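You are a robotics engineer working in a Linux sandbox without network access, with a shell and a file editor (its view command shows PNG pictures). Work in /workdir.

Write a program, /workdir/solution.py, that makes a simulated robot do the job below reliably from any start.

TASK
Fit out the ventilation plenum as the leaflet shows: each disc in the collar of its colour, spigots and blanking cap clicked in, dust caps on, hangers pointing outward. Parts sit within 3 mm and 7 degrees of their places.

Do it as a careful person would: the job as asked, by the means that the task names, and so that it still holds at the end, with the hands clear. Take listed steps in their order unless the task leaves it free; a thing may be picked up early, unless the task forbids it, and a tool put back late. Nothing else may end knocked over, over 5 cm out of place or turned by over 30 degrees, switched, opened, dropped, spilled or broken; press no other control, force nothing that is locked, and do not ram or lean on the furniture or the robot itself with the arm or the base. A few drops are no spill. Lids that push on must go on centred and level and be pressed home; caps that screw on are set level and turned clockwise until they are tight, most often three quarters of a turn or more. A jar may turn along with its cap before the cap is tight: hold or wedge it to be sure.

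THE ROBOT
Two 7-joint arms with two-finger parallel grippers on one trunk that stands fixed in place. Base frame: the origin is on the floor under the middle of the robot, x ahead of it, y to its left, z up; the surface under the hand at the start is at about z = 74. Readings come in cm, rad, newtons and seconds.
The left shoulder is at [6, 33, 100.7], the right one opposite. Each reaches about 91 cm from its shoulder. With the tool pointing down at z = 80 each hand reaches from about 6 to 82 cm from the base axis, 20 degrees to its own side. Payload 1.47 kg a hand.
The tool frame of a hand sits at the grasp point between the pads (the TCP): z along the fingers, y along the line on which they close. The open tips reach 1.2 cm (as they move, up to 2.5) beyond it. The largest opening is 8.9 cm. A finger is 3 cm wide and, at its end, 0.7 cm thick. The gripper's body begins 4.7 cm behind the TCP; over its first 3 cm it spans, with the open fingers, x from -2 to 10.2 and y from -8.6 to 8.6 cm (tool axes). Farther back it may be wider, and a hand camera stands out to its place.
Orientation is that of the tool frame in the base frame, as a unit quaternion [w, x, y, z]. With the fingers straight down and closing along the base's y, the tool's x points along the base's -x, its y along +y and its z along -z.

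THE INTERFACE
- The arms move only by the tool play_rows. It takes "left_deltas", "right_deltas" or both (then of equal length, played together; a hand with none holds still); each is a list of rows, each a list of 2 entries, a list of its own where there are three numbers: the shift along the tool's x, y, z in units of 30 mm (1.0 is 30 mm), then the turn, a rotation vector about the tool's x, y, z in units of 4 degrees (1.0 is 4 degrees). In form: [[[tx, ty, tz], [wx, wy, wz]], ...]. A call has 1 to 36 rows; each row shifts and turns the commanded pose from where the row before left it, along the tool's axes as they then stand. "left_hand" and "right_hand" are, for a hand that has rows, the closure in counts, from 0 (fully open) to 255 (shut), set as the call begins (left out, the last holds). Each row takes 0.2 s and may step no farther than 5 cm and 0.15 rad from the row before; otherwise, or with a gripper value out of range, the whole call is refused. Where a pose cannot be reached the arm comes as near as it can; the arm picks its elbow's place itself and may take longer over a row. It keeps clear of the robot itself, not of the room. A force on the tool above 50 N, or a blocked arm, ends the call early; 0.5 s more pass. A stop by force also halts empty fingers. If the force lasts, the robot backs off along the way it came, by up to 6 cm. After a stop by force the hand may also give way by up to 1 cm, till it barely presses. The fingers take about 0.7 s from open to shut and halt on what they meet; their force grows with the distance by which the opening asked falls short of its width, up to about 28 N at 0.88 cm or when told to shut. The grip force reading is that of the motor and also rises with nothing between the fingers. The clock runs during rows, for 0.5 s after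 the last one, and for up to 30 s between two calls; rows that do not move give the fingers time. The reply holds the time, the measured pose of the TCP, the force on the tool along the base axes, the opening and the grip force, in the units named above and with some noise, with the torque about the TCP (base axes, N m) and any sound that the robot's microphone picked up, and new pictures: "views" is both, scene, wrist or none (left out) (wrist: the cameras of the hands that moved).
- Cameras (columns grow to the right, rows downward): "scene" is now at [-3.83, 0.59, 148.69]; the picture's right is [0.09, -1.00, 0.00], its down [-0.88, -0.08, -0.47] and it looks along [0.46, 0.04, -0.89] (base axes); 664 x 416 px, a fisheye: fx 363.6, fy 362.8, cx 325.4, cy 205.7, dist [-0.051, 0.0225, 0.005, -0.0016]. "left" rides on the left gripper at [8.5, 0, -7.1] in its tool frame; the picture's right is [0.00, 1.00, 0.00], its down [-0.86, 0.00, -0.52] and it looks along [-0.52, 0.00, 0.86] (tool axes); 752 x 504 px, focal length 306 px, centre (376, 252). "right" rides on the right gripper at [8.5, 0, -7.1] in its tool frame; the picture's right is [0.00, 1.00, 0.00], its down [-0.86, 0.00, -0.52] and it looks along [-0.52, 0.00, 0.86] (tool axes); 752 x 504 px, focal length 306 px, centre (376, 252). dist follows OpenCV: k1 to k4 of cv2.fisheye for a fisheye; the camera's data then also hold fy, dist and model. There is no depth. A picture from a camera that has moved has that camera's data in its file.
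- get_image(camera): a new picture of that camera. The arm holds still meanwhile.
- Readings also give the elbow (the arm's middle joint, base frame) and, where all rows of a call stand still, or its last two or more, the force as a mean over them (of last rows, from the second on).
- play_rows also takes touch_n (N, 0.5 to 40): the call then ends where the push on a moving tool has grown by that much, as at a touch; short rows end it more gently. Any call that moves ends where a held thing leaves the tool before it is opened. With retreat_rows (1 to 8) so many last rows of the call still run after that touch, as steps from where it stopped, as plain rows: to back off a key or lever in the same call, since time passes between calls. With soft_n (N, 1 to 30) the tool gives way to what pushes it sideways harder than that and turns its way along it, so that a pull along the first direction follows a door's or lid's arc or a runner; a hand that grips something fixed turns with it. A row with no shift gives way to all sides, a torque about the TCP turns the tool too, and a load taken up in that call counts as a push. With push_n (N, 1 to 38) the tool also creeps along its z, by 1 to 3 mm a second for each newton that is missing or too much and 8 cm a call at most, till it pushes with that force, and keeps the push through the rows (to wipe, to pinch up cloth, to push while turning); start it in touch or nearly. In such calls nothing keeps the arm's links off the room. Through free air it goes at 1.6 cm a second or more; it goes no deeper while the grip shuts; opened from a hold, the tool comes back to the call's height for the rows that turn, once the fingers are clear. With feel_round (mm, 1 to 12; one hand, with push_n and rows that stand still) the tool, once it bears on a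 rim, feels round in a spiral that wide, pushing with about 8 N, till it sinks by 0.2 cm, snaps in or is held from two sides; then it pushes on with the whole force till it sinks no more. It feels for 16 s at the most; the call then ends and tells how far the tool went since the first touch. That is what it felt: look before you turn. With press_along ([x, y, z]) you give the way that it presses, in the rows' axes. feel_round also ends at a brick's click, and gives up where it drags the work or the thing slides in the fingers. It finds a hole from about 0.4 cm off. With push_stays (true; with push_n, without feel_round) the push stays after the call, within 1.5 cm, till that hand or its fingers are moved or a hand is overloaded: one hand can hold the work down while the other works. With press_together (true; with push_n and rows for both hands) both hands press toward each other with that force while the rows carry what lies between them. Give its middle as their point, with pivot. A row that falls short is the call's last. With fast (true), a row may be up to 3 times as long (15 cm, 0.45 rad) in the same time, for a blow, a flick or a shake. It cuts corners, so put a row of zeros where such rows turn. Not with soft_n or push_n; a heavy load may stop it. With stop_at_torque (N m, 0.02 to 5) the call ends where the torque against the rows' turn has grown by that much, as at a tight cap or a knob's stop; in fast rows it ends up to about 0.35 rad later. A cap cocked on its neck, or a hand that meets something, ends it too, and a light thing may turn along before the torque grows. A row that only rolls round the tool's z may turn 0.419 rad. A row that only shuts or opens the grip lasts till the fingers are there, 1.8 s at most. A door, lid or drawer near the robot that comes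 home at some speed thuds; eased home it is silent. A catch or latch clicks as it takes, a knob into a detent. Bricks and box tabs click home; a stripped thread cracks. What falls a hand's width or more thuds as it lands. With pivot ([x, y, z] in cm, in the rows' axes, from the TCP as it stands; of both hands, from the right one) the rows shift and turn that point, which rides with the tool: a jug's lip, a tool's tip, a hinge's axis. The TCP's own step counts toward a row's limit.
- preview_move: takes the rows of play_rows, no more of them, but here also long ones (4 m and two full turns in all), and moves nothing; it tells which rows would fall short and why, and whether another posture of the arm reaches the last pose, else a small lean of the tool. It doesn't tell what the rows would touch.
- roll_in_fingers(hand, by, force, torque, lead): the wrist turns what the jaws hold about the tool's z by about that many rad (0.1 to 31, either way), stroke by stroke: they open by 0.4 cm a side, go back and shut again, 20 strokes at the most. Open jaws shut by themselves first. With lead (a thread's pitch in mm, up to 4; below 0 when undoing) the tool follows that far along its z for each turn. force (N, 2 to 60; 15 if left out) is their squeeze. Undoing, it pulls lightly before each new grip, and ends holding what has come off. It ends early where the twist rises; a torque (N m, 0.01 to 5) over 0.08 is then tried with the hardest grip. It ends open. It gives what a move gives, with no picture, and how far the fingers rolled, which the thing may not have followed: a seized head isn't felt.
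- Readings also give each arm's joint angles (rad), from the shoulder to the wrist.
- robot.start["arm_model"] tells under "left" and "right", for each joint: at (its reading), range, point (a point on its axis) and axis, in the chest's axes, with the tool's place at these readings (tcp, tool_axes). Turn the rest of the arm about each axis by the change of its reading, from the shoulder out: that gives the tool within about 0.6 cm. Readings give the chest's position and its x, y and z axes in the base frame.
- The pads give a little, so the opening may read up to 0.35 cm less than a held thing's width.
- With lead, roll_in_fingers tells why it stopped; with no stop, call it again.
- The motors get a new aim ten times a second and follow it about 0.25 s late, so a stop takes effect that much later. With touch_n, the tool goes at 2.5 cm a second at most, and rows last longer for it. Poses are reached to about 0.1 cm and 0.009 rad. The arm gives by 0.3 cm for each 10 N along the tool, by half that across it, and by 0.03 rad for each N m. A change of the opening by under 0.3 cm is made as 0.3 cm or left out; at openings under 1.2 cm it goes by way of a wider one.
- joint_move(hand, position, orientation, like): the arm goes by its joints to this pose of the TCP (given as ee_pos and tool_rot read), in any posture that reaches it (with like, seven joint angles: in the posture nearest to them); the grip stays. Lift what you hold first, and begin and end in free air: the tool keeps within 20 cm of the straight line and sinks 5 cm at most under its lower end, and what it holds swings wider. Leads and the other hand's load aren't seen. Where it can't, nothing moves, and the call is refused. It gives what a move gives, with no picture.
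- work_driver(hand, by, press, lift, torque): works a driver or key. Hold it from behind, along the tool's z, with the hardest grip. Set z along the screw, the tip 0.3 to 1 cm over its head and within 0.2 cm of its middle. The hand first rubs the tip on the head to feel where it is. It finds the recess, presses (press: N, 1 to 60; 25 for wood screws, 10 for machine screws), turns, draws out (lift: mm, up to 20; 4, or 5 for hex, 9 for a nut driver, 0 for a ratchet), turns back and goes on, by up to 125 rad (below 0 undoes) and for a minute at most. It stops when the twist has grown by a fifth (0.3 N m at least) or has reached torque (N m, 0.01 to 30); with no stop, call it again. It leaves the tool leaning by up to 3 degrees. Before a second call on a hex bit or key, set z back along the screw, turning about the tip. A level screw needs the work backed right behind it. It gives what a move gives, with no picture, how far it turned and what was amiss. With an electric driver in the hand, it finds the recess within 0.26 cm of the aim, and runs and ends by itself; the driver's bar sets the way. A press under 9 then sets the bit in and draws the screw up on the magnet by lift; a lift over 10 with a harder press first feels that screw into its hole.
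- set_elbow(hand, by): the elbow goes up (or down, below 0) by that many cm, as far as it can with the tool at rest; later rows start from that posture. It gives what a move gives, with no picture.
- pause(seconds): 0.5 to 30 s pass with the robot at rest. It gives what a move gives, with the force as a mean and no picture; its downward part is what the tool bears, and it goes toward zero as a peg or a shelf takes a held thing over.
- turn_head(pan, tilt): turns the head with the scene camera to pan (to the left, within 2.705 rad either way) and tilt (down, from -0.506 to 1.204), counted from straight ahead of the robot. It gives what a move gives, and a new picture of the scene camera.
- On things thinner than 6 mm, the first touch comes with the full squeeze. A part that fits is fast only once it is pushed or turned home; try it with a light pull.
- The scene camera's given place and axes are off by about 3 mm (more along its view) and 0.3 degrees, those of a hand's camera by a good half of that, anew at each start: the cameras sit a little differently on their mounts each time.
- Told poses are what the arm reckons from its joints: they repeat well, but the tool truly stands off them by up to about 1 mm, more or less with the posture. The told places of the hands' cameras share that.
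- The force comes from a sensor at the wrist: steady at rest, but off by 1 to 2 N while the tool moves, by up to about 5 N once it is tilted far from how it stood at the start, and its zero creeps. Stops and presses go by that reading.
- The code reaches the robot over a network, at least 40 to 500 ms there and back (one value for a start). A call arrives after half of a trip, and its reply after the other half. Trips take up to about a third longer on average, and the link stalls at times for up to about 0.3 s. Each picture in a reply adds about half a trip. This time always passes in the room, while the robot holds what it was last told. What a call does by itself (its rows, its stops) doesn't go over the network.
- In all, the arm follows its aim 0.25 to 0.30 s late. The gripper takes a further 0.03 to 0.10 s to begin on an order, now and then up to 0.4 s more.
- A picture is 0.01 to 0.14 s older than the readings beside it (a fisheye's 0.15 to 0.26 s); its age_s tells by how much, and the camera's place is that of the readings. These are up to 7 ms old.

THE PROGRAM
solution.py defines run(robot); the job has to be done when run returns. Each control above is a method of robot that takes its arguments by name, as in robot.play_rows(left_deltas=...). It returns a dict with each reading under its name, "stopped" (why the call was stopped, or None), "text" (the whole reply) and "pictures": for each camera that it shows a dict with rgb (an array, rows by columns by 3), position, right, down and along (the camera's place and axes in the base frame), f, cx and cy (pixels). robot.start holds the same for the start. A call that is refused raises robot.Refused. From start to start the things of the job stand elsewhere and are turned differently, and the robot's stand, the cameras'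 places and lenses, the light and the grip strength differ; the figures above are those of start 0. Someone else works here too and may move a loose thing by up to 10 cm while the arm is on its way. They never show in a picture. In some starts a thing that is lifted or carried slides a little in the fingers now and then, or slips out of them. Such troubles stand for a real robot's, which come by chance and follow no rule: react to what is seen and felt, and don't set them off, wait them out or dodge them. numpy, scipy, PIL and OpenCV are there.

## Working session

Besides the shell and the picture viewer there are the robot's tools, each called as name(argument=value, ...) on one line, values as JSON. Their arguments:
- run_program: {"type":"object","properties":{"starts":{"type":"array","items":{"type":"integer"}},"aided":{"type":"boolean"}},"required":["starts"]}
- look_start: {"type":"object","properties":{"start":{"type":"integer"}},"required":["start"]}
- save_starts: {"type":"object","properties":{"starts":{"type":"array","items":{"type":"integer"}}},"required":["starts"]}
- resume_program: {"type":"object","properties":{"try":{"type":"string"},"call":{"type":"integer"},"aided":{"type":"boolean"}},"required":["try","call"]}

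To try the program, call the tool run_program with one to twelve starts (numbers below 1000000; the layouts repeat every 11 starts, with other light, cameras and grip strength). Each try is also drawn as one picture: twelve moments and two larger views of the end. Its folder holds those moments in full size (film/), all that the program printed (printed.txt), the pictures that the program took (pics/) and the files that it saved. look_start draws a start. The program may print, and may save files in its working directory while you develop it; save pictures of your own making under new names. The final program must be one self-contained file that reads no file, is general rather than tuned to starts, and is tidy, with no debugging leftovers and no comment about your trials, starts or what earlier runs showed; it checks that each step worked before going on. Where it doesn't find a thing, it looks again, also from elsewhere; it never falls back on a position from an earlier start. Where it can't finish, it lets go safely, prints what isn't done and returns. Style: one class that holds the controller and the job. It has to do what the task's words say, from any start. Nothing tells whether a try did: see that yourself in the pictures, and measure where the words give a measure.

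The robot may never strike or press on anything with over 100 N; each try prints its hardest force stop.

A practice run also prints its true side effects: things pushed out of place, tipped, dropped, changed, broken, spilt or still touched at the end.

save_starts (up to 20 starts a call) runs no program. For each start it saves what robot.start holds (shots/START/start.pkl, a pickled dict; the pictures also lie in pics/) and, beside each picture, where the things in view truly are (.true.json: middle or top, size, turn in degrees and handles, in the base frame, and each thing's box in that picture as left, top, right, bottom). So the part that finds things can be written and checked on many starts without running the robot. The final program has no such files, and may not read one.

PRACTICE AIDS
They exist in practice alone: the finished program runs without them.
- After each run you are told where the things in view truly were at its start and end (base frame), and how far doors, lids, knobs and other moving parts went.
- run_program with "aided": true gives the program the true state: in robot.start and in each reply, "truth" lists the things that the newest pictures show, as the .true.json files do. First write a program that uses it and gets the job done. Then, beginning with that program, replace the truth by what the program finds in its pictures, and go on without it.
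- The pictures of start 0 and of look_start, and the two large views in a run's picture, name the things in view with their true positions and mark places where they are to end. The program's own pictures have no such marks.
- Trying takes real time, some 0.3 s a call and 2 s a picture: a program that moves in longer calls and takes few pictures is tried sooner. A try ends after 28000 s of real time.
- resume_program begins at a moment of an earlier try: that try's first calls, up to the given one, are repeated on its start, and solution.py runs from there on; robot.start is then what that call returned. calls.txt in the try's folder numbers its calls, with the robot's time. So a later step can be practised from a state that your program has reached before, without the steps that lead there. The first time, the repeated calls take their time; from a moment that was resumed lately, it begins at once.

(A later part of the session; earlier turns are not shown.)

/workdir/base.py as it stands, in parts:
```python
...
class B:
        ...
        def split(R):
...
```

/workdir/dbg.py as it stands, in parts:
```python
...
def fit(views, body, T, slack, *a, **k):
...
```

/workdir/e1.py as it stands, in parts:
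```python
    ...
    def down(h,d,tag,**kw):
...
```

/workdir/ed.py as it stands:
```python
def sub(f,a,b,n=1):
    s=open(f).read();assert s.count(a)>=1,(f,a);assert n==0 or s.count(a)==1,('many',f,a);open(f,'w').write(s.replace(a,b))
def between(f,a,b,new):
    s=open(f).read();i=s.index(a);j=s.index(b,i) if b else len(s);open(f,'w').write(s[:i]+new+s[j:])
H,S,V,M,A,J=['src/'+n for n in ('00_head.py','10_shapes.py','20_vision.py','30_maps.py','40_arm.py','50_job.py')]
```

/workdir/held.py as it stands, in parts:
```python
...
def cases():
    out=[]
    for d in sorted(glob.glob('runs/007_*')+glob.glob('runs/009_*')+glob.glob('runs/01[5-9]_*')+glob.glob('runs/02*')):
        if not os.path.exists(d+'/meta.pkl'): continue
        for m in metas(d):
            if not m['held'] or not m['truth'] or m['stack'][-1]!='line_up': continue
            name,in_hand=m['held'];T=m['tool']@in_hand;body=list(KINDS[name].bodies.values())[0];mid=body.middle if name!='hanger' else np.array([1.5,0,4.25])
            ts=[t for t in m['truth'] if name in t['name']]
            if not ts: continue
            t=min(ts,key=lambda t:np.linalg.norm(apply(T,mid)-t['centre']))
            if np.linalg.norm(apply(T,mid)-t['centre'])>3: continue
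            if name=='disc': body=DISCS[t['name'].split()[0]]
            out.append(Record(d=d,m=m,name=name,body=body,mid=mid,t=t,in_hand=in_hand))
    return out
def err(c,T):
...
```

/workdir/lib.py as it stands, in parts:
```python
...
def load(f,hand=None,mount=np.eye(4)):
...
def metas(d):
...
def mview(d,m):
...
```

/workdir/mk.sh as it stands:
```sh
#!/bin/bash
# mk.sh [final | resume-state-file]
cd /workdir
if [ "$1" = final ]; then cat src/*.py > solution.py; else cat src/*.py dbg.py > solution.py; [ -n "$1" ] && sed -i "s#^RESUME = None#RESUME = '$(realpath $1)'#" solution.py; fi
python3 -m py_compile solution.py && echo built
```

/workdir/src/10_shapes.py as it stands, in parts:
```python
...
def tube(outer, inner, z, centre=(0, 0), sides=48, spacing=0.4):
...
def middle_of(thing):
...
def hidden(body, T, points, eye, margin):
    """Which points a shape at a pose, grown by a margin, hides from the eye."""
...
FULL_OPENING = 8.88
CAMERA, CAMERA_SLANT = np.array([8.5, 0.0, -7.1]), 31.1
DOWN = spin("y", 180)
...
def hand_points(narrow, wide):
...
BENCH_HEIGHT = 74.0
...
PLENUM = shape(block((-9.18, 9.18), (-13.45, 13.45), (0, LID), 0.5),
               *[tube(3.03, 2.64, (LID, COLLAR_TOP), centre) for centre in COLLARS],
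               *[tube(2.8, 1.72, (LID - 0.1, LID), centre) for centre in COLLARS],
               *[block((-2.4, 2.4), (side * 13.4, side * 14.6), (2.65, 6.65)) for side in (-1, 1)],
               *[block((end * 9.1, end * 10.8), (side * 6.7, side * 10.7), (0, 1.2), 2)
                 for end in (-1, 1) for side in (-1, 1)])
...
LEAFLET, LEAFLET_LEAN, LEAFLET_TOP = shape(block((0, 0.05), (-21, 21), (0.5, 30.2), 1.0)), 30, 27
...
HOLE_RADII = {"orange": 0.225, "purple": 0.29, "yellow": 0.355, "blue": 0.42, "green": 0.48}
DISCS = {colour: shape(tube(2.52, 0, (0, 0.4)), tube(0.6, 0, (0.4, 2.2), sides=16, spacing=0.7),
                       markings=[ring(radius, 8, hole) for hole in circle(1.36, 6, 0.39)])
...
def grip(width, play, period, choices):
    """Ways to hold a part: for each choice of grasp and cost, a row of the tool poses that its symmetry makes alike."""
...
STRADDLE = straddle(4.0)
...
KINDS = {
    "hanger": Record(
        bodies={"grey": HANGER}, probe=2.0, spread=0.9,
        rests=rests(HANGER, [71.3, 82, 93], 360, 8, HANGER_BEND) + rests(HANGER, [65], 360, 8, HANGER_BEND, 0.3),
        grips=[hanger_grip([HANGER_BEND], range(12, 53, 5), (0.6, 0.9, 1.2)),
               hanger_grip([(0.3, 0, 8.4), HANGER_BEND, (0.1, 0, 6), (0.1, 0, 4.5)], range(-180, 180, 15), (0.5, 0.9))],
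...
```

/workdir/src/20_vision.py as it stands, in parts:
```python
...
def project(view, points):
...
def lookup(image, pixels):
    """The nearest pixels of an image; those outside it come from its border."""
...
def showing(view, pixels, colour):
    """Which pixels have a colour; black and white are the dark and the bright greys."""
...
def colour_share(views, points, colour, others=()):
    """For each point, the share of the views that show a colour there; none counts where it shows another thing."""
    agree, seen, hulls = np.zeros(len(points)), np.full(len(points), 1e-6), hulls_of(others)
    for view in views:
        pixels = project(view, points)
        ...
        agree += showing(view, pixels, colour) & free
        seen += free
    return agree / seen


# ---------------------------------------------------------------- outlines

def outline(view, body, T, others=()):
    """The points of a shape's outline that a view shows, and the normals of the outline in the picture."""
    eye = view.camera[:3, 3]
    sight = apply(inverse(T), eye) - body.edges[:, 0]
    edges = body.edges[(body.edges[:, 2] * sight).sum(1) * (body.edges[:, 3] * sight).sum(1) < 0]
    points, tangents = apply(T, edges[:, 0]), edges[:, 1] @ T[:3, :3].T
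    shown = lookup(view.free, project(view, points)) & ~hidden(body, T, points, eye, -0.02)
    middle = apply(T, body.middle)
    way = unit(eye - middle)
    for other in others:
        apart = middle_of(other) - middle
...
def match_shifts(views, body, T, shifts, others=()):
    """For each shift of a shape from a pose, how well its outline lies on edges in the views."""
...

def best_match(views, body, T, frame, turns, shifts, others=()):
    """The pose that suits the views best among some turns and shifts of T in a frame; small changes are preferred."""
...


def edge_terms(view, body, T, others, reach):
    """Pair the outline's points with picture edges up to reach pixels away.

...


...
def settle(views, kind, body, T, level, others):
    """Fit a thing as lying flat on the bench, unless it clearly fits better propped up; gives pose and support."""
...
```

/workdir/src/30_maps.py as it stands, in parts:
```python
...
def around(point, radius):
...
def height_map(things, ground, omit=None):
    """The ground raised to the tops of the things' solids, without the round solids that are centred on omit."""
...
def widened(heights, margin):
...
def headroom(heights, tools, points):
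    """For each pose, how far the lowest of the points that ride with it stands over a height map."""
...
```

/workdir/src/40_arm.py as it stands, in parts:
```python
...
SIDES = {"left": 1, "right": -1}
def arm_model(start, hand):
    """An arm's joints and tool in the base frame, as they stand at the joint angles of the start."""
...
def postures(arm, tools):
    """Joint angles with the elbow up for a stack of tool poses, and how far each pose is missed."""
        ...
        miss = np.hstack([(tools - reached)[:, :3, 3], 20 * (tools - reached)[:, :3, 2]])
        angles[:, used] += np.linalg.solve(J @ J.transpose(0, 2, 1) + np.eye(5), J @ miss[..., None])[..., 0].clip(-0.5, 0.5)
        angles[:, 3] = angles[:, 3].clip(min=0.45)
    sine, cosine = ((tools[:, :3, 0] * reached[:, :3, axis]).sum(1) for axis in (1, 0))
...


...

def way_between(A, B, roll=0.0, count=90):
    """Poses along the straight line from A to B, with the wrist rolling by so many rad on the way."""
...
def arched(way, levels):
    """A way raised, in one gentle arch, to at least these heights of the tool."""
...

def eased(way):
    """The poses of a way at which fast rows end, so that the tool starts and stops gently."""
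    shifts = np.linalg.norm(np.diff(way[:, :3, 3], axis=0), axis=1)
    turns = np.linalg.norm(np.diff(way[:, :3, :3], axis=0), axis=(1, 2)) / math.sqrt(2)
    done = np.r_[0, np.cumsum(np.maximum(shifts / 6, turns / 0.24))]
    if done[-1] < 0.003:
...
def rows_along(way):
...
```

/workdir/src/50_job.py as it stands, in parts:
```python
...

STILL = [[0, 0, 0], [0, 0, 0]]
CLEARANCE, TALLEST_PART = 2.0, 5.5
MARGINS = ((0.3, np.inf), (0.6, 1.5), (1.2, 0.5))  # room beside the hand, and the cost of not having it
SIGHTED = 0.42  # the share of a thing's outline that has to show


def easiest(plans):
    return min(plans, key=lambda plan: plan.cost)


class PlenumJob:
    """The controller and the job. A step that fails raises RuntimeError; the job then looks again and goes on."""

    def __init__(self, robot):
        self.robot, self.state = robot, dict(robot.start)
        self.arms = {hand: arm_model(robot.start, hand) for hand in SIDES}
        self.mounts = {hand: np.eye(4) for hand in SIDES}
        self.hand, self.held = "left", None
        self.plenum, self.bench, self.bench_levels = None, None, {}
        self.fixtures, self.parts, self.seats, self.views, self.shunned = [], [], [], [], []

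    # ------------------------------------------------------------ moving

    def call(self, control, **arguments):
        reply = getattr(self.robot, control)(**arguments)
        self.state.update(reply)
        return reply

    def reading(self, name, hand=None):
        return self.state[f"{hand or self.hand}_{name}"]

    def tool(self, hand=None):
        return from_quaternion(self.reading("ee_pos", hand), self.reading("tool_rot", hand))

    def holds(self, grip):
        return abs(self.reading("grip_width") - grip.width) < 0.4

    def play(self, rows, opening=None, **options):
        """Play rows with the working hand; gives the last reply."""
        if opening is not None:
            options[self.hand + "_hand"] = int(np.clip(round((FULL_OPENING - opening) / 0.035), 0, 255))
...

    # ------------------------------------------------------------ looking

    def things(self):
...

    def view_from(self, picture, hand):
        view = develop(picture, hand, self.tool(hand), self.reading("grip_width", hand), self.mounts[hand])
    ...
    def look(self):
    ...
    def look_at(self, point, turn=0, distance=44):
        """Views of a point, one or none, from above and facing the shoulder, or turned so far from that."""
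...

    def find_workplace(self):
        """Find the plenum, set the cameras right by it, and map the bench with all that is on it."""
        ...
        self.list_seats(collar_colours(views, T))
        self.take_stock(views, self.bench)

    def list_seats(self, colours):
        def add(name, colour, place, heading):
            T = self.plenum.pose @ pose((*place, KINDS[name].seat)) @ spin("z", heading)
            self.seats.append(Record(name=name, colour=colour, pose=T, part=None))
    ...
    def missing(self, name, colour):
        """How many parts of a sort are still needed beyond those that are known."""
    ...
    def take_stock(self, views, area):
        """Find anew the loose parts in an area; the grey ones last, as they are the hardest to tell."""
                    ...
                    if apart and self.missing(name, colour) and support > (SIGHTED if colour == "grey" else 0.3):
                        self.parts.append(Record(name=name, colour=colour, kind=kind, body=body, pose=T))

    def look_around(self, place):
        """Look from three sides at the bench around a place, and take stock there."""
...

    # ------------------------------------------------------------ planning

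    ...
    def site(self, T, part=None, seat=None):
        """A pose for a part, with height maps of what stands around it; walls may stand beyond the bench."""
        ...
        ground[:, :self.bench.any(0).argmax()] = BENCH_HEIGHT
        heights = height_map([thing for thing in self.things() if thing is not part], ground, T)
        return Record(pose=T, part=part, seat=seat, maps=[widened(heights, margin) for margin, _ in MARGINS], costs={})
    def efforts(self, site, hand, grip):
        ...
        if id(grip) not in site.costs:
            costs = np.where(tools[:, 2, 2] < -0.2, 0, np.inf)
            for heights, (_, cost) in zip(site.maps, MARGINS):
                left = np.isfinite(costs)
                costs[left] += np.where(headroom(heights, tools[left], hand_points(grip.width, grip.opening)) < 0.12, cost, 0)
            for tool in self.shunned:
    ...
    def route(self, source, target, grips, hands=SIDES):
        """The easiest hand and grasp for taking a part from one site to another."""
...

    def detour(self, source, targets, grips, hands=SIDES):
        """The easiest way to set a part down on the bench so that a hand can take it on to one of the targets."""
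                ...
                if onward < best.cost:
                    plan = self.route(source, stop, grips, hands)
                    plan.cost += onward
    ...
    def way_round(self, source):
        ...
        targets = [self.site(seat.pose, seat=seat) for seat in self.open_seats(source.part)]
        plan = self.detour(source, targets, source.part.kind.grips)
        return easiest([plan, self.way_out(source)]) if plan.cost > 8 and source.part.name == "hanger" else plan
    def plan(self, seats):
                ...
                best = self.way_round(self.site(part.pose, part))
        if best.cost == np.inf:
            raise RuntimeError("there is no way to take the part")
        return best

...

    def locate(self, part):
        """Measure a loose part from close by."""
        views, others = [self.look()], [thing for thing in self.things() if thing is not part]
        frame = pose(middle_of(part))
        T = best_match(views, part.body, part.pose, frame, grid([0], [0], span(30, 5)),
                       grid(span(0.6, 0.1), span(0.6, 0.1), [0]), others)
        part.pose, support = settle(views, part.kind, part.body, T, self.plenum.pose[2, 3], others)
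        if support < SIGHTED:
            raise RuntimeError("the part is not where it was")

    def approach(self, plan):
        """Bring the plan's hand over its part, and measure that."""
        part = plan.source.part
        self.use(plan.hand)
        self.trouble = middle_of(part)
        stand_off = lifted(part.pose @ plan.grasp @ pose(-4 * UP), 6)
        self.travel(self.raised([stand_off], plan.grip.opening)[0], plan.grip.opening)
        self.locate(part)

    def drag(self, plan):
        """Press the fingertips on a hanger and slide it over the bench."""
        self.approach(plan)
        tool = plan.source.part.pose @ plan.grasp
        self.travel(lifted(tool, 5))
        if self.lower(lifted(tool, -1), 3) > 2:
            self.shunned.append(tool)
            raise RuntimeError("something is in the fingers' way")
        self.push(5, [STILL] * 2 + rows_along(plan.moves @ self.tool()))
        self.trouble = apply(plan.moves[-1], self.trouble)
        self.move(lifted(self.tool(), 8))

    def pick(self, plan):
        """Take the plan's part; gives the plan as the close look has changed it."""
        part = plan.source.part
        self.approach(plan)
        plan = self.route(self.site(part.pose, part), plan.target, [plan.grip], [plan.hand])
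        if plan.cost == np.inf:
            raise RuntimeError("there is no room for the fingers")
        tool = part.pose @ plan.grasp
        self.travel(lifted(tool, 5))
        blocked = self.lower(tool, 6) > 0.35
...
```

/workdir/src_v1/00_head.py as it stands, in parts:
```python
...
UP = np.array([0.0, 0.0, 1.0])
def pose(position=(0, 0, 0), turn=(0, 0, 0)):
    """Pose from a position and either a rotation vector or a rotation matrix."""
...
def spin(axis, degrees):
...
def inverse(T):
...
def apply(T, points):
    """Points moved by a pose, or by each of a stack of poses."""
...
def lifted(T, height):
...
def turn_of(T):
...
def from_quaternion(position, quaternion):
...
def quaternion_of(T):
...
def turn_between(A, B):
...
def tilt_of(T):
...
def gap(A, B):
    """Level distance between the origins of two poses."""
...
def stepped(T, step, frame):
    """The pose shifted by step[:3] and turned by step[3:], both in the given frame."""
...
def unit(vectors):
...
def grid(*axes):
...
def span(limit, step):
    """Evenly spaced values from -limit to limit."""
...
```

View /workdir/v/a.png

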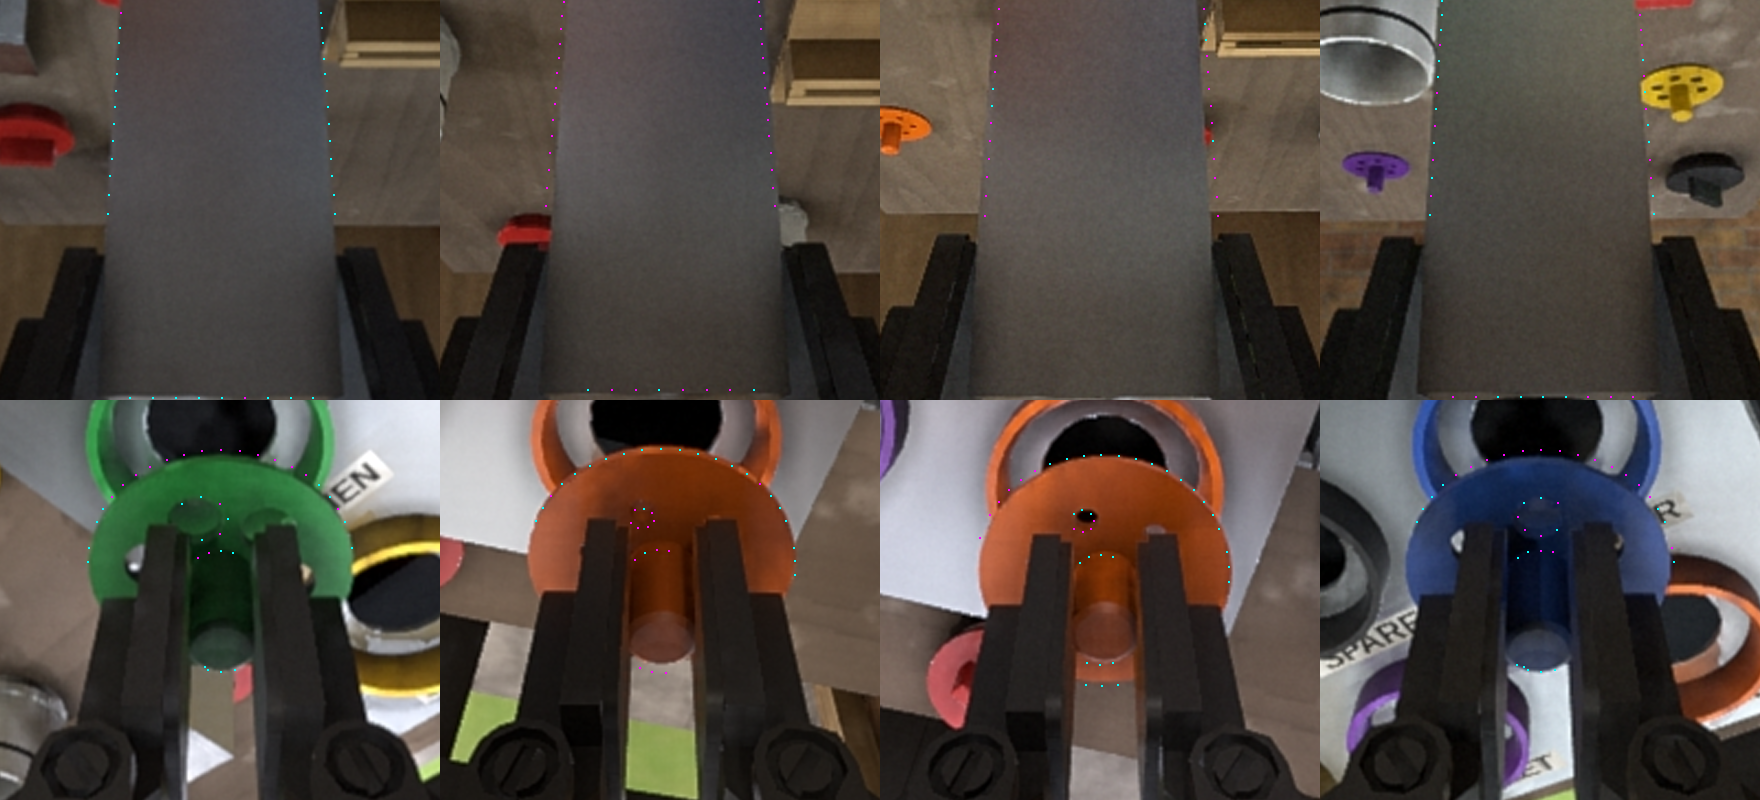

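```bash
cd /workdir; cat > u11.py <<'EOF'
from held import *
Z=[]
for d in sorted(glob.glob('runs/007_*')+glob.glob('runs/009_*')):
    m=metas(d)[-1]
    for h in SIDES: Z.append(np.r_[m['mounts'][h][:3,3],np.degrees(turn_of(m['mounts'][h]))])
print(np.mean(Z,0),np.std(Z,0))
cs=cases();vs=[mview(c.d,c.m) for c in cs[::1] if 0]
import functools
def est(c,v,body,sd_ray,sd_across,turn_pen,rng,turns,slack_turn):
    pads=v.tool@pose(1.5*UP);sight=pads@spin('y',-CAMERA_SLANT-3);T0=v.tool@c.in_hand
    turned=[stepped(T0,np.r_[0,0,0,0,math.radians(a),0],sight) for a in turns];sh=grid(span(rng,.1),[0],span(rng,.3))
    sc=np.array([match_shifts([v],body,T,sh@sight[:3,:3].T) for T in turned])-turn_pen*np.abs(turns)[:,None]-.1*np.abs(sh[:,0])-sd_ray[0]*np.abs(sh[:,2])
    i,j=np.unravel_index(sc.argmax(),sc.shape);T=pose(sh[j]@sight[:3,:3].T)@turned[i]
    return fit([v],body,T,(sd_across,.01,sd_ray[1],.1,slack_turn,.3),frame=sight)
variants=[((.1,.2),.2,.02,.9,np.array([0.]),.3),((.3,.02),.2,.02,.9,np.array([0.]),.3),((.3,.01),.2,.02,.9,span(12,3),.3),((.5,.005),.2,.02,.9,span(12,3),.3)]
res={}
for c in cs:
    v=mview(c.d,c.m);R=v.tool[:3,:3];low=np.zeros(3)
    for k,var in enumerate(variants):
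        T,s=est(c,v,c.body,*var);res.setdefault((c.name,k),[]).append(np.r_[err(c,T),tilt_of(T)-c.t['tilt'],s])
    T=v.tool@c.in_hand;res.setdefault((c.name,-1),[]).append(np.r_[err(c,T),tilt_of(T)-c.t['tilt'],0])
for key in sorted(res):
    E=np.array(res[key]);l=np.hypot(E[:,0],E[:,1]);print(key,'lat mean %.2f max %.2f'%(l.mean(),l.max()),'z %.2f max %.2f'%(E[:,2].mean(),np.abs(E[:,2]).max()),'tilt max %.1f'%np.abs(E[:,3]).max(),'sup %.2f min %.2f'%(E[:,4].mean(),E[:,4].min()))
EOF
export OMP_NUM_THREADS=1 OPENBLAS_NUM_THREADS=1; python3 u11.py
```

```text
[-0.01 -0.01  0.05 -0.   -0.03  0.02] [0.09 0.06 0.14 0.08 0.12 0.11]
('blanking cap', -1) lat mean 0.07 max 0.15 z -0.00 max 0.15 tilt max 0.6 sup 0.00 min 0.00
('blanking cap', 0) lat mean 0.07 max 0.14 z 0.04 max 0.27 tilt max 0.7 sup 0.56 min 0.40
('blanking cap', 1) lat mean 0.08 max 0.16 z 0.00 max 0.13 tilt max 0.7 sup 0.57 min 0.32
('blanking cap', 2) lat mean 0.08 max 0.16 z 0.00 max 0.13 tilt max 0.7 sup 0.57 min 0.32
('blanking cap', 3) lat mean 0.08 max 0.16 z 0.00 max 0.13 tilt max 0.7 sup 0.57 min 0.32
('disc', -1) lat mean 0.08 max 0.25 z 0.02 max 0.47 tilt max 0.7 sup 0.00 min 0.00
('disc', 0) lat mean 0.16 max 0.31 z -0.19 max 0.40 tilt max 0.7 sup 0.48 min 0.24
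('disc', 1) lat mean 0.08 max 0.26 z 0.04 max 0.40 tilt max 0.7 sup 0.43 min 0.23
('disc', 2) lat mean 0.08 max 0.26 z 0.04 max 0.40 tilt max 0.7 sup 0.43 min 0.25
('disc', 3) lat mean 0.08 max 0.26 z 0.04 max 0.40 tilt max 0.7 sup 0.43 min 0.23
('dust cap', -1) lat mean 0.08 max 0.26 z 0.03 max 0.44 tilt max 0.9 sup 0.00 min 0.00
('dust cap', 0) lat mean 0.13 max 0.26 z -0.08 max 0.37 tilt max 0.9 sup 0.67 min 0.43
('dust cap', 1) lat mean 0.10 max 0.27 z 0.04 max 0.38 tilt max 0.9 sup 0.64 min 0.38
('dust cap', 2) lat mean 0.10 max 0.27 z 0.04 max 0.38 tilt max 0.9 sup 0.64 min 0.38
('dust cap', 3) lat mean 0.10 max 0.27 z 0.04 max 0.38 tilt max 0.9 sup 0.64 min 0.39
('hanger', -1) lat mean 0.17 max 0.50 z -0.22 max 0.45 tilt max 4.6 sup 0.00 min 0.00
('hanger', 0) lat mean 0.18 max 0.44 z -0.17 max 0.58 tilt max 4.8 sup 0.55 min 0.49
('hanger', 1) lat mean 0.13 max 0.34 z -0.08 max 0.43 tilt max 4.4 sup 0.52 min 0.40
('hanger', 2) lat mean 0.12 max 0.34 z -0.13 max 0.36 tilt max 3.7 sup 0.53 min 0.43
('hanger', 3) lat mean 0.12 max 0.33 z -0.10 max 0.36 tilt max 3.7 sup 0.53 min 0.49
('spigot', -1) lat mean 0.11 max 0.38 z 0.03 max 0.16 tilt max 1.7 sup 0.00 min 0.00
('spigot', 0) lat mean 0.10 max 0.29 z -0.08 max 0.27 tilt max 0.9 sup 0.71 min 0.63
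('spigot', 1) lat mean 0.10 max 0.24 z 0.00 max 0.18 tilt max 1.6 sup 0.69 min 0.53
('spigot', 2) lat mean 0.10 max 0.23 z 0.01 max 0.16 tilt max 1.5 sup 0.69 min 0.56
('spigot', 3) lat mean 0.10 max 0.23 z 0.02 max 0.16 tilt max 1.5 sup 0.69 min 0.56
```

```bash
cd /workdir; for d in runs/009_start9; do awk '/do_step\(spigot/,0' $d/log.txt | grep -A9 " enter(" | grep -v "fit\|get_\|q\[" | cut -c1-150 | sed -n '1,14p;36,64p'; done
```

```text
 243  460.3   enter((53.91,0.59,85.92 y-30 t179.6))
 245  464.9    . play left=[8] touch_n=4 > l [53.8   0.53 85.97] F[-2.5, 0.6, 1.5] w5.51 stopped in row 8 (left hand): the force on the tool changed b
 245  464.9   = enter: True cpu 0.0
 246  466.8   . play left=[6] push_n=36 > l [53.94  0.45 85.53] F[-17.9, 9.4, 35.3] w5.47 heard: snap
 246  466.8   let_go()
 247  468.8    . play left=[1] left_hand=57 > l [53.93  0.46 85.51] F[-0.3, 0.1, 0.3] w6.94 
 248  470.2   = let_go: grey spigot (53.92,0.46,81.63 y60 t0.2) cpu 0.0
--
 256  483.2   enter((62.07,17.57,85.85 y-15 t180.0))
 258  487.7    . play left=[8] touch_n=4 > l [62.06 17.53 86.01] F[-0.5, 0.1, 0.9] w5.58 stopped in row 8 (left hand): the force on the tool changed b
 258  487.7   = enter: True cpu 0.0
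 259  489.6   . play left=[6] push_n=36 > l [62.25 17.5  85.52] F[-14.6, 2.9, 35.0] w5.51 heard: snap
 259  489.6   let_go()
 260  491.6    . play left=[1] left_hand=57 > l [62.24 17.5  85.5 ] F[-0.1, 0.0, 0.4] w6.94 
 301  565.2    . play right=[6] push_n=10 feel_round=5 > r [53.73  8.89 86.42] F[-0.4, -0.7, 0.9] w5.61 the right tool went since the first touch: [-0
 302  566.8    . play right=[1] touch_n=6 > r [53.76  8.93 86.43] F[-0.4, -0.6, -0.1] w5.61 stopped in row 1 (right hand): the force on the tool chang
 302  566.8   = enter: True cpu 0.1
 303  568.8   . play right=[6] push_n=36 > r [53.78  9.03 85.9 ] F[-11.8, -11.1, 32.9] w5.61 heard: snap
 303  568.8   let_go()
 304  570.8    . play right=[1] right_hand=57 > r [53.77  9.02 85.89] F[-0.3, -0.5, -0.6] w6.87 
--
 314  587.9   enter((53.80,0.80,90.52 y90 t175.0))
 316  593.5    . play right=[9] touch_n=4 > r [53.8   0.8  90.73] F[-0.4, -0.7, -0.4] w0.82 stopped in row 9 (right hand): the force on the tool chang
 316  593.5   = enter: True cpu 0.0
 317  595.4   . play right=[6] push_n=22 > r [53.81  0.75 90.57] F[-9.8, -10.0, 20.8] w0.82 
 317  595.4   let_go()
 318  597.4    . play right=[1] right_hand=194 > r [53.82  0.73 90.55] F[-0.5, -0.5, -0.6] w2.07 
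 319  598.8   = let_go: red dust cap (53.83,0.55,86.27 y90 t0.8) cpu 0.0
--
 328  614.5   enter((62.12,17.41,90.58 y-90 t180.0))
 330  618.7    . play left=[9] touch_n=4 > l [62.11 17.39 91.49] F[-0.6, 0.7, 0.0] w0.82 stopped in row 8 (left hand): the force on the tool changed b
 331  620.1    . play left=[3] touch_n=8 > l [62.13 17.46 91.32] F[-2.5, 1.9, 0.9] w0.82 stopped in row 3 (left hand): the force on the tool changed b
 332  623.1    . play left=[6] push_n=10 feel_round=5 > l [62.01 17.5  90.49] F[-0.2, 0.7, 0.9] w0.82 the left tool went since the first touch: [-0.1,
 333  624.1    . play left=[1] touch_n=6 > l [62.02 17.49 90.49] F[-1.5, 0.7, 3.6] w0.82 
 333  624.1   = enter: True cpu 0.1
 334  626.0   . play left=[6] push_n=22 > l [62.06 17.49 90.49] F[-10.9, 4.6, 22.1] w0.82 
 334  626.0   let_go()
 335  628.1    . play left=[1] left_hand=194 > l [62.09 17.51 90.47] F[-0.1, 0.1, 0.0] w2.07 
--
 344  640.8   enter((53.82,9.02,90.51 y-90 t179.9))
 346  645.0    . play left=[9] touch_n=4 > l [53.81  9.02 91.34] F[-0.3, -0.2, -0.1] w0.82 stopped in row 8 (left hand): the force on the tool changed
 347  646.4    . play left=[3] touch_n=8 > l [53.8   9.09 90.39] F[-2.1, 3.1, 4.4] w0.82 
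 347  646.4   = enter: True cpu 0.0
```

```bash
cd /workdir; cat > u12.py <<'EOF'
from lib import *
res={}
for d in sys.argv[1:]:
    states={int(f.split('_')[-1][:-4]):pickle.load(open(f,'rb')) for f in glob.glob(d+'/state_*.pkl')}
    for m in metas(d):
        if m['stack'][-1]!='insert' or m['n'] not in states: continue
        D=states[m['n']];v=mview(d,m);seats=D['seats'];fx=D['fixtures']
        cur=min([s for s in seats if s.part],key=lambda s:gap(s.pose,m['tool'])-.1*s.pose[2,3]);name=cur.name
        for s in seats:
            if s.name!=name: continue
            body=KINDS[name].bodies[s.colour];others=fx+[Record(body=KINDS[q.name].bodies[q.colour],pose=q.part.pose) for q in seats if q.part and q is not s]
            P=s.part.pose if s.part else s.pose
            if not lookup(v.free,project(v,apply(P,body.middle))): continue
            T,sup=fit([v],body,P,(0.1,0.1,0.1,.5,.5,3),others)
            pts=body.edges[:,0];pts=apply(P,body.middle+(pts-body.middle)*.8);eye=v.camera[:3,3];ok=lookup(v.free,project(v,pts))
            for o in others: ok&=~hidden(o.body,o.pose,pts,eye,0)
            col=showing(v,project(v,pts[ok]),s.colour).mean() if ok.any() else -1
            res.setdefault((name,'this' if s is cur else 'filled' if s.part else 'empty'),[]).append((sup,col,np.linalg.norm((T-P)[:3,3])))
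for k in sorted(res):
    E=np.array(res[k]);print(k,len(E),'sup',np.percentile(E[:,0],[0,10,50,90,100]),'col',np.percentile(E[:,1],[0,10,50,90,100]),'moved',np.percentile(E[:,2],[50,90,100]))
EOF
export OMP_NUM_THREADS=1 OPENBLAS_NUM_THREADS=1; python3 u12.py runs/007* runs/009*
```

```text
('blanking cap', 'this') 8 sup [0.63 0.63 0.67 0.7  0.72] col [0.85 0.93 1.   1.   1.  ] moved [0.04 0.1  0.1 ]
('disc', 'empty') 62 sup [0.16 0.21 0.31 0.38 0.49] col [0.   0.   0.   0.05 0.16] moved [0.12 0.18 0.23]
('disc', 'filled') 47 sup [0.45 0.62 0.7  0.75 0.78] col [0.71 0.92 0.96 1.   1.  ] moved [0.11 0.18 0.19]
('disc', 'this') 40 sup [0.43 0.63 0.71 0.74 0.77] col [0.65 0.92 0.96 0.99 1.  ] moved [0.11 0.18 0.23]
('dust cap', 'empty') 50 sup [0.03 0.14 0.26 0.41 0.45] col [0.   0.   0.   0.   0.01] moved [0.13 0.2  0.26]
('dust cap', 'filled') 50 sup [0.49 0.6  0.69 0.78 0.79] col [0.98 1.   1.   1.   1.  ] moved [0.12 0.19 0.22]
('dust cap', 'this') 40 sup [0.67 0.71 0.74 0.76 0.78] col [0.96 0.99 1.   1.   1.  ] moved [0.11 0.18 0.21]
('hanger', 'this') 14 sup [0.41 0.47 0.5  0.55 0.56] col [0.73 0.75 0.94 1.   1.  ] moved [0.16 0.2  0.23]
('spigot', 'empty') 51 sup [0.13 0.15 0.21 0.37 0.44] col [0.01 0.1  0.2  0.26 0.31] moved [0.05 0.1  0.16]
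('spigot', 'filled') 56 sup [0.66 0.69 0.73 0.78 0.81] col [0.36 0.82 0.96 0.99 1.  ] moved [0.07 0.1  0.12]
('spigot', 'this') 40 sup [0.6  0.67 0.7  0.74 0.78] col [0.62 0.71 0.87 0.93 0.94] moved [0.07 0.11 0.18]
```

```bash
cd /workdir; rm -rf src_v2; cp -r src src_v2; python3 - <<'EOF'
from ed import *
sub(S,"tube(2.52, 0, (0, 0.4))","tube(2.5, 0, (0, 0.4))")
# vision
between(V,"def best_match(","def edge_terms(",'''def best_match(views, body, T, frame, turns, shifts, others=(), caution=1):
    """The pose that suits the views best among some turns and shifts of T in a frame; caution favours small ones."""
    turned = [stepped(T, np.r_[0, 0, 0, np.radians(turn)], frame) for turn in turns]
    shifts = shifts @ frame[:3, :3].T
    scores = np.array([match_shifts(views, body, candidate, shifts, others) for candidate in turned])
    scores -= caution * (0.002 * np.linalg.norm(turns, axis=1)[:, None] + 0.03 * np.linalg.norm(shifts, axis=1))
    turn, shift = np.unravel_index(scores.argmax(), scores.shape)
    return pose(shifts[shift]) @ turned[turn]


''')
sub(V,'''    return agree / seen

''','''    return agree / seen


def coloured(views, part, others):
    """The share of a part's body, as far as the views show its place, that has the part's colour."""
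    body, agree = part.body, [False]
    points = apply(part.pose, body.middle + 0.8 * (body.edges[:, 0] - body.middle))
    for view in views:
        shown = lookup(view.free, project(view, points))
        for other in others:
            shown &= ~hidden(other.body, other.pose, points, view.camera[:3, 3], 0)
        agree.extend(showing(view, project(view, points[shown]), part.colour))
    return np.mean(agree)

''')
# arm
sub(A,'''def way_between(''','''def within_reach(arm, tools):
    """The poses, each drawn toward the shoulder as far as the arm needs to reach it."""
    tools, far = tools.copy(), np.arange(len(tools))
    for _ in range(30):
        far = far[postures(arm, tools[far])[0][:, 3] < 0.52]
        if not len(far):
            break
        tools[far, :2, 3] += 0.4 * unit(arm.points[0, :2] - tools[far, :2, 3])
    return tools


def way_between(''')
sub(A,'''def eased(way):
    """The poses of a way at which fast rows end, so that the tool starts and stops gently."""''','''def eased(way, pace):
    """The poses of a way at which fast rows end, so that the tool starts and stops gently."""''')
sub(A,"np.maximum(shifts / 6, turns / 0.24))]","np.maximum(shifts / 6, turns / 0.24)) / pace]")
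sub(A,'''        angles[:, used] += np.linalg.solve(J @ J.transpose(0, 2, 1) + np.eye(5), J @ miss[..., None])[..., 0].clip(-0.5, 0.5)
''','''        steps = np.linalg.solve(J @ J.transpose(0, 2, 1) + np.eye(5), J @ miss[..., None])
        angles[:, used] += steps[..., 0].clip(-0.5, 0.5)
''')
# job
between(J,'STILL = ','    # ------------------------------------------------------------ looking','''STILL = [[0, 0, 0], [0, 0, 0]]
CLEARANCE, SWING_CLEARANCE = 2.0, 3.5  # room under the hand at rest, and on long moves, in which the arm lags
TALLEST_PART = 5.5
MARGINS = ((0.3, np.inf), (0.6, 1.5), (1.2, 0.5))  # room beside the hand, and the cost of not having it
SIGHTED = 0.42  # the share of a thing's outline that has to show


def easiest(plans):
    return min(plans, key=lambda plan: plan.cost)


def new_part(name, colour, T):
    return Record(name=name, colour=colour, kind=KINDS[name], body=KINDS[name].bodies[colour], pose=T)


class PlenumJob:
    """The controller and the job. A move that fails raises RuntimeError; the job then looks again and goes on."""

    def __init__(self, robot):
        self.robot, self.state, self.setbacks = robot, dict(robot.start), (RuntimeError, robot.Refused)
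        self.arms = {hand: arm_model(robot.start, hand) for hand in SIDES}
        self.mounts = {hand: np.eye(4) for hand in SIDES}
        self.hand, self.held = "left", None
        self.plenum, self.bench, self.bench_levels = None, None, {}
        self.fixtures, self.parts, self.seats = [], [], []
        self.doubt = None  # a place that needs a new look before the job goes on
        self.shunned = []  # tool poses at which a grasp has failed
        self.viewpoints = itertools.cycle((0, 35, -35))

    # ------------------------------------------------------------ moving

    def call(self, control, **arguments):
        reply = getattr(self.robot, control)(**arguments)
        self.state.update(reply)
        return reply

    def reading(self, name, hand=None):
        return self.state[f"{hand or self.hand}_{name}"]

    def tool(self, hand=None):
        return from_quaternion(self.reading("ee_pos", hand), self.reading("tool_rot", hand))

    def holds(self, grip):
        return abs(self.reading("grip_width") - grip.width) < 0.4

    def heard_click(self):
        return any(line.startswith("heard") and ("snap" in line or "click" in line)
                   for line in self.state["text"].splitlines())

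    def play(self, rows, opening=None, **options):
        """Play rows with the working hand; gives why they were stopped, if they were."""
        if opening is not None:
            options[self.hand + "_hand"] = int(np.clip(round((FULL_OPENING - opening) / 0.035), 0, 255))
        for first in range(0, len(rows), 36):
            reply = self.call("play_rows", **{self.hand + "_deltas": rows[first:first + 36]}, **options)
            if self.held and not self.holds(self.held.grip):
                self.held, self.doubt = None, apply(self.tool() @ self.held.in_hand, self.held.part.body.middle)
                raise RuntimeError("the part left the fingers")
            if reply["stopped"]:
                return reply["stopped"]
        return None

    def follow(self, ways, opening=None):
        """Go along some ways through free air, more slowly with a part in the hand."""
        arm, pace = self.arms[self.hand], 0.6 if self.held else 1.0
        stops = [T for way in ways for T in eased(way, pace)]
        rows = rows_along([self.tool(), *within_reach(arm, np.array(stops))]) if stops else [STILL]
        stopped = self.play(rows, opening, fast=True)
        if stopped:
            raise RuntimeError(stopped)

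    def rise(self, height):
        self.follow([way_between(self.tool(), lifted(self.tool(), height))])

    def safe_levels(self, tools, opening, clearance):
        """The heights at which these poses keep the hand, and what it holds, clear of everything."""
        narrow, wide = sorted((self.reading("grip_width"), opening or self.reading("grip_width")))
        points = hand_points(math.floor(narrow), math.ceil(wide))
        if self.held:
            points = np.vstack([points, apply(self.held.in_hand, self.held.part.body.corners)])
        floor = np.float32(BENCH_HEIGHT + (TALLEST_PART if self.fixtures else LEAFLET_TOP))
        heights = widened(height_map(self.things(), floor), clearance)
        return tools[:, 2, 3] + clearance - headroom(heights, tools, points)

    def raised(self, tools, opening=None):
        """These poses, each raised as far as it needs to be clear of everything."""
        tools = np.array(tools)
        tools[:, 2, 3] = np.maximum(tools[:, 2, 3], self.safe_levels(tools, opening, CLEARANCE))
        return tools

    def travel(self, goal, opening=None):
        """Go straight up, across over all that stands between, and straight down to the goal."""
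        start, arm = self.tool(), self.arms[self.hand]
        roll = postures(arm, goal[None])[0][0, 6] - self.reading("joint angles")[6]
        way = way_between(start, goal, roll * arm.roll_sense)
        clearance = SWING_CLEARANCE if gap(start, goal) > 5 or turn_between(start, goal) > 20 else CLEARANCE
        way = arched(way, self.safe_levels(way, opening, clearance))
        way = arched(way, self.safe_levels(within_reach(arm, way), opening, clearance))
        if opening and way[0, 2, 3] > start[2, 3] + 1:
            self.rise(way[0, 2, 3] - start[2, 3])
        self.follow([way_between(self.tool(), way[0]), way, way_between(way[-1], goal)], opening)

    def lower(self, goal, force):
        """Go slowly down to the goal, ending at a touch; gives how far above it the tool ended."""
        start = self.tool()
        if gap(start, goal) > 2 or turn_between(start, goal) > 10:
            raise RuntimeError("the arm falls short")
        way = way_between(start, goal, count=2 + int(np.linalg.norm((goal - start)[:3, 3]) / 0.45))
        self.play(rows_along(way), touch_n=force)
        return self.tool()[2, 3] - goal[2, 3]

    def push(self, force, rows=(STILL,) * 6, **options):
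        """Push straight down."""
        self.play(list(rows), push_n=force, press_along=(-self.tool()[2, :3]).tolist(), **options)

    def set_opening(self, opening):
        self.play([STILL], opening)

    def park(self):
        """Take the working hand up and aside, with its elbow up again."""
        goal = pose((31, 38 * SIDES[self.hand], 111)) @ spin("z", 180) @ DOWN
        self.travel(goal)
        if abs(self.reading("joint angles")[2]) > 0.3:
            self.call("joint_move", hand=self.hand, position=goal[:3, 3].tolist(), orientation=quaternion_of(goal),
                      like=postures(self.arms[self.hand], goal[None])[0][0].tolist())

    def use(self, hand):
        """Make a hand the working one."""
        if hand != self.hand or abs(self.reading("joint angles")[2]) > 0.7:
            self.park()
        self.hand = hand

''')
sub(J,'''    def view_from(self''','''    def besides(self, part):
        return [thing for thing in self.things() if thing is not part]

    def view_from(self''')
sub(J,'''    def find_workplace(self):''','''    def views_around(self, point):
        """Views of a point from three sides, other ones each time."""
        turn = next(self.viewpoints)
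        return [view for aside in (-70, 0, 70) for view in self.look_at(point, turn + aside, 36)]

    def find_workplace(self):''')
sub(J,'''        self.take_stock(views, self.bench)

    def list_seats''','''        self.take_stock(views, self.bench)
        if len(self.parts) < len(self.seats):
            self.search_bench()

    def list_seats''')
sub(J,"self.parts.append(Record(name=name, colour=colour, kind=kind, body=body, pose=T))","self.parts.append(new_part(name, colour, T))")
between(J,"    def look_around(","    # ------------------------------------------------------------ planning",'''    def look_around(self, seats):
        """Take stock around the place in doubt; a part that has fallen into one of these seats counts as loose."""
        point, self.doubt = np.r_[self.doubt[:2], BENCH_HEIGHT], None
        views = self.views_around(point)
        if len(views) < 2:
            return
        self.take_stock(views, around(point, 16))
        for seat in seats:
            part = new_part(seat.name, seat.colour, seat.pose)
            if self.missing(part.name, part.colour) and gap(seat.pose, pose(point)) < 16:
                part.pose = best_match(views, part.body, seat.pose, seat.pose, grid([0], [0], span(90, 10)),
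                                       grid([0], [0], np.arange(0, part.kind.entry + 0.5, 0.2)), self.things())
                part.pose, support = fit(views, part.body, part.pose, (0.3, 0.3, 0.3, 3, 3, 3), self.things())
                if support > SIGHTED and coloured(views, part, self.things()) > 0.5:
                    self.parts.append(part)

    def search_bench(self):
        """Look over the whole bench and take stock."""
        views, turn = [], 2 * next(self.viewpoints)
        for hand in sorted(SIDES, key=lambda hand: hand != self.hand):
            self.use(hand)
            for x, y in ((-18, 14), (14, 14), (14, 42), (-18, 42)):
                views += self.look_at(apply(self.plenum.pose, (x, y * SIDES[hand], 0)), turn * SIDES[hand], 40)
        self.take_stock(views, self.bench)

''')
sub(J,"heights = height_map([thing for thing in self.things() if thing is not part], ground, T)","heights = height_map(self.besides(part), ground, T)")
sub(J,'''            costs = np.where(tools[:, 2, 2] < -0.2, 0, np.inf)
''','''            costs, points = np.where(tools[:, 2, 2] < -0.2, 0, np.inf), hand_points(grip.width, grip.opening)
''')
sub(J,"headroom(heights, tools[left], hand_points(grip.width, grip.opening)) < 0.12","headroom(heights, tools[left], points) < 0.12")
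sub(J,"def detour(self, source, targets, grips, hands=SIDES):","def detour(self, source, targets):")
sub(J,"plan = self.route(source, stop, grips, hands)","plan = self.route(source, stop, kind.grips)")
sub(J,"plan = self.detour(source, targets, source.part.kind.grips)","plan = self.detour(source, targets)")
sub(J,'''        if best.cost == np.inf:
            raise RuntimeError("there is no way to take the part")''','''        if best.cost == np.inf:
            self.doubt = stuck
            raise RuntimeError("there is no way to take the part")''')
between(J,"    def locate(self, part):",None,'''    def locate(self, part):
        """Measure a loose part from close by."""
        views, others = [self.look()], self.besides(part)
        T = best_match(views, part.body, part.pose, pose(middle_of(part)), grid([0], [0], span(30, 5)),
                       grid(span(0.6, 0.1), span(0.6, 0.1), [0]), others)
        part.pose, support = settle(views, part.kind, part.body, T, self.plenum.pose[2, 3], others)
        if support < SIGHTED:
            raise RuntimeError("the part is not where it was")

    def approach(self, plan):
        """Bring the plan's hand over its part, and measure that."""
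        part = plan.source.part
        self.use(plan.hand)
        self.doubt = middle_of(part)
        self.shunned.append(part.pose @ plan.grasp)
        stand_off = lifted(part.pose @ plan.grasp @ pose(-4 * UP), 6)
        self.travel(self.raised([stand_off], plan.grip.opening)[0], plan.grip.opening)
        self.locate(part)
        self.shunned.pop()

    def reach_down(self, tool, beyond, force, tolerance):
        """Lower the fingers to a pose, or to a touch up to so far beyond it."""
        self.shunned.append(tool)
        self.travel(lifted(tool, 5))
        if self.lower(lifted(tool, -beyond), force) - beyond > tolerance:
            raise RuntimeError("something is in the fingers' way")

    def drag(self, plan):
        """Press the fingertips on a hanger and slide it over the bench."""
        self.approach(plan)
        self.reach_down(plan.source.part.pose @ plan.grasp, 1, 3, 1)
        self.push(5, [STILL] * 2 + rows_along(plan.moves @ self.tool()))
        self.doubt = apply(plan.moves[-1], self.doubt)
        self.rise(8)

    def pick(self, plan):
        """Take the plan's part; gives the plan as the close look has changed it."""
        part = plan.source.part
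        self.approach(plan)
        plan = self.route(self.site(part.pose, part), plan.target, [plan.grip], [plan.hand])
        if plan.cost == np.inf:
            raise RuntimeError("there is no room for the fingers")
        self.reach_down(part.pose @ plan.grasp, 0, 6, 0.35)
        self.set_opening(0)
        if not self.holds(plan.grip):
            self.set_opening(plan.grip.opening)
            raise RuntimeError("the fingers missed the part")
        self.shunned.pop()
        in_hand = pose((inverse(self.tool()) @ part.pose)[:3, 3] * (1, 0, 1), inverse(plan.grasp)[:3, :3])
        self.parts = [other for other in self.parts if other is not part]
        self.held, self.doubt = Record(part=part, grip=plan.grip, in_hand=in_hand), None
        return plan

    def measure_held(self, view, caution):
        """See how the part sits in the fingers; it may have slid. One view tells little of its distance."""
        body, sight = self.held.part.body, view.tool @ pose(1.5 * UP) @ spin("y", -CAMERA_SLANT - 3)
        T = best_match([view], body, view.tool @ self.held.in_hand, sight, grid([0], span(12, 3), [0]),
                       grid(span(1.2, 0.1), [0], span(0.9, 0.3)), caution=caution)
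        T, support = fit([view], body, T, (0.2, 0.01, 1 / caution ** 2, 0.1, 0.3, 0.3), frame=sight)
        if support > 0.33:
            self.held.in_hand = inverse(view.tool) @ T

    def let_go(self, T):
        """Open the fingers and rise; gives the part, which is left at this pose."""
        held, self.held = self.held, None
        held.part.pose, self.doubt = T, apply(T, held.part.body.middle)
        self.set_opening(held.grip.opening)
        self.rise(10)
        return held.part

    def set_down(self, goal):
        """Put the held part on the bench; the place that it came from is known to be free."""
        tool = goal @ inverse(self.held.in_hand)
        self.travel(lifted(tool, 4))
        if self.lower(lifted(tool, -1), 4) > 2 and goal is not self.held.part.pose:
            self.doubt = goal[:3, 3]
            raise RuntimeError("something lies where the part was to go")
        doubt = self.doubt
        self.parts.append(self.let_go(goal))
        self.doubt = doubt

    def line_up(self, goal, caution):
        """Hold the part over its seat and measure both; gives the tool's pose for the part to be home."""
        held = self.held
        self.travel(self.raised([lifted(goal, held.part.kind.entry + 4) @ inverse(held.in_hand)])[0])
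        view = self.look()
        self.measure_held(view, caution)
        others = self.besides(self.plenum) + [Record(body=held.part.body, pose=view.tool @ held.in_hand)]
        plenum, _ = fit([view], PLENUM, self.plenum.pose, (0.05, 0.05, 0.005, 0, 0, 0.1), others, goal,
                        (3, 3, 2, 2, 1.5))
        return plenum @ inverse(self.plenum.pose) @ goal @ inverse(held.in_hand)

    def enter(self, home):
        """Lower the part into the mouth of its seat, feeling for it if need be; gives whether it went in."""
        entry = self.held.part.kind.entry

        def height():
            return self.tool()[2, 3] - home[2, 3]
        self.travel(lifted(home, entry + 2.2))
        for force in (4, 8):
            if self.lower(lifted(home, -0.3), force) < 0.7:
                break
        if height() > entry - 0.5:
            self.push(10, feel_round=5)
            self.lower(lifted(self.tool(), -0.3 - height()), 6)
        return height() < entry - 0.5

    def press_home(self):
        """Push the held part home; one that should click and doesn't is pushed harder, then tried with a light pull."""
        kind = self.held.part.kind
        self.push(kind.push)
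        if not kind.clicks or self.heard_click():
            return True
        self.push(8)
        self.lower(lifted(self.tool(), -1.6), 38)
        if self.heard_click():
            return True
        self.push(3)
        return bool(self.play(rows_along(way_between(self.tool(), lifted(self.tool(), 0.6), count=13)), touch_n=7))

    def insert(self, seat, goal):
        """Fit the held part in its seat, and check that it is there."""
        held = self.held
        inside = np.linalg.norm((held.part.pose - goal)[:3, 3]) < 0.6 and turn_between(held.part.pose, goal) < 5
        if not (inside and self.press_home()) and not any(
                self.enter(self.line_up(goal, caution)) and self.press_home() for caution in (10, 3, 10)):
            raise RuntimeError("the part does not go home")
        part = self.let_go(goal)
        if not self.sits(part, [self.look()]) and not self.sits(part, self.views_around(middle_of(part))):
            raise RuntimeError("the part is not in its seat")
        seat.part, self.doubt = part, None

    def sits(self, part, views):
        """Whether the views show a part at its place."""
        T, support = fit(views, part.body, part.pose, (0.1, 0.1, 0.1, 0.5, 0.5, 3), self.things())
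        moved = np.linalg.norm((T - part.pose)[:3, 3])
        return support > 0.35 and moved < 0.4 and coloured(views, part, self.things()) > 0.5

    # ------------------------------------------------------------ the steps

    def carry_out(self, plan):
        if plan.grip is STRADDLE:
            self.drag(plan)
            return
        plan = self.pick(plan)
        if plan.target.seat:
            self.insert(plan.target.seat, plan.goal)
        else:
            self.set_down(plan.goal)

    def do_step(self, name):
        """Fill all seats of a kind."""
        searches = 0
        for _ in range(30):
            seats = [seat for seat in self.seats if seat.name == name and not seat.part]
            if not seats:
                return
            try:
                if self.held:
                    self.set_down(self.held.part.pose)
                elif self.doubt is not None:
                    self.look_around(seats)
                elif any(part.name == name for part in self.parts):
                    self.carry_out(self.plan(seats))
                elif searches < 4:
                    searches += 1
                    self.search_bench()
                else:
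                    raise LookupError(f"a {name} is nowhere to be seen")
            except self.setbacks as setback:
                print(f"{name}: {setback}")
        raise LookupError(f"no way was found to fit a {name}")

    def withdraw(self):
        """Put back what the hand still holds, and take the hand clear."""
        try:
            if self.held:
                self.set_down(self.held.part.pose)
            self.park()
        except self.setbacks as setback:
            print(f"withdrawing: {setback}")

    def run(self):
        try:
            self.find_workplace()
            for name in KINDS:
                self.do_step(name)
            print("The plenum is fitted out.")
        except (LookupError, *self.setbacks) as reason:
            left = [f"{seat.colour} {seat.name}" for seat in self.seats if not seat.part]
            print(f"Not finished, as {reason}. Not fitted: {', '.join(left) or 'all parts'}.")
        self.withdraw()


def run(robot):
    PlenumJob(robot).run()
''')
EOF
./mk.sh; awk 'length>120{print FILENAME": "FNR": "length}' src/*.py
```

```text
built
src/30_maps.py: 134: 121
```

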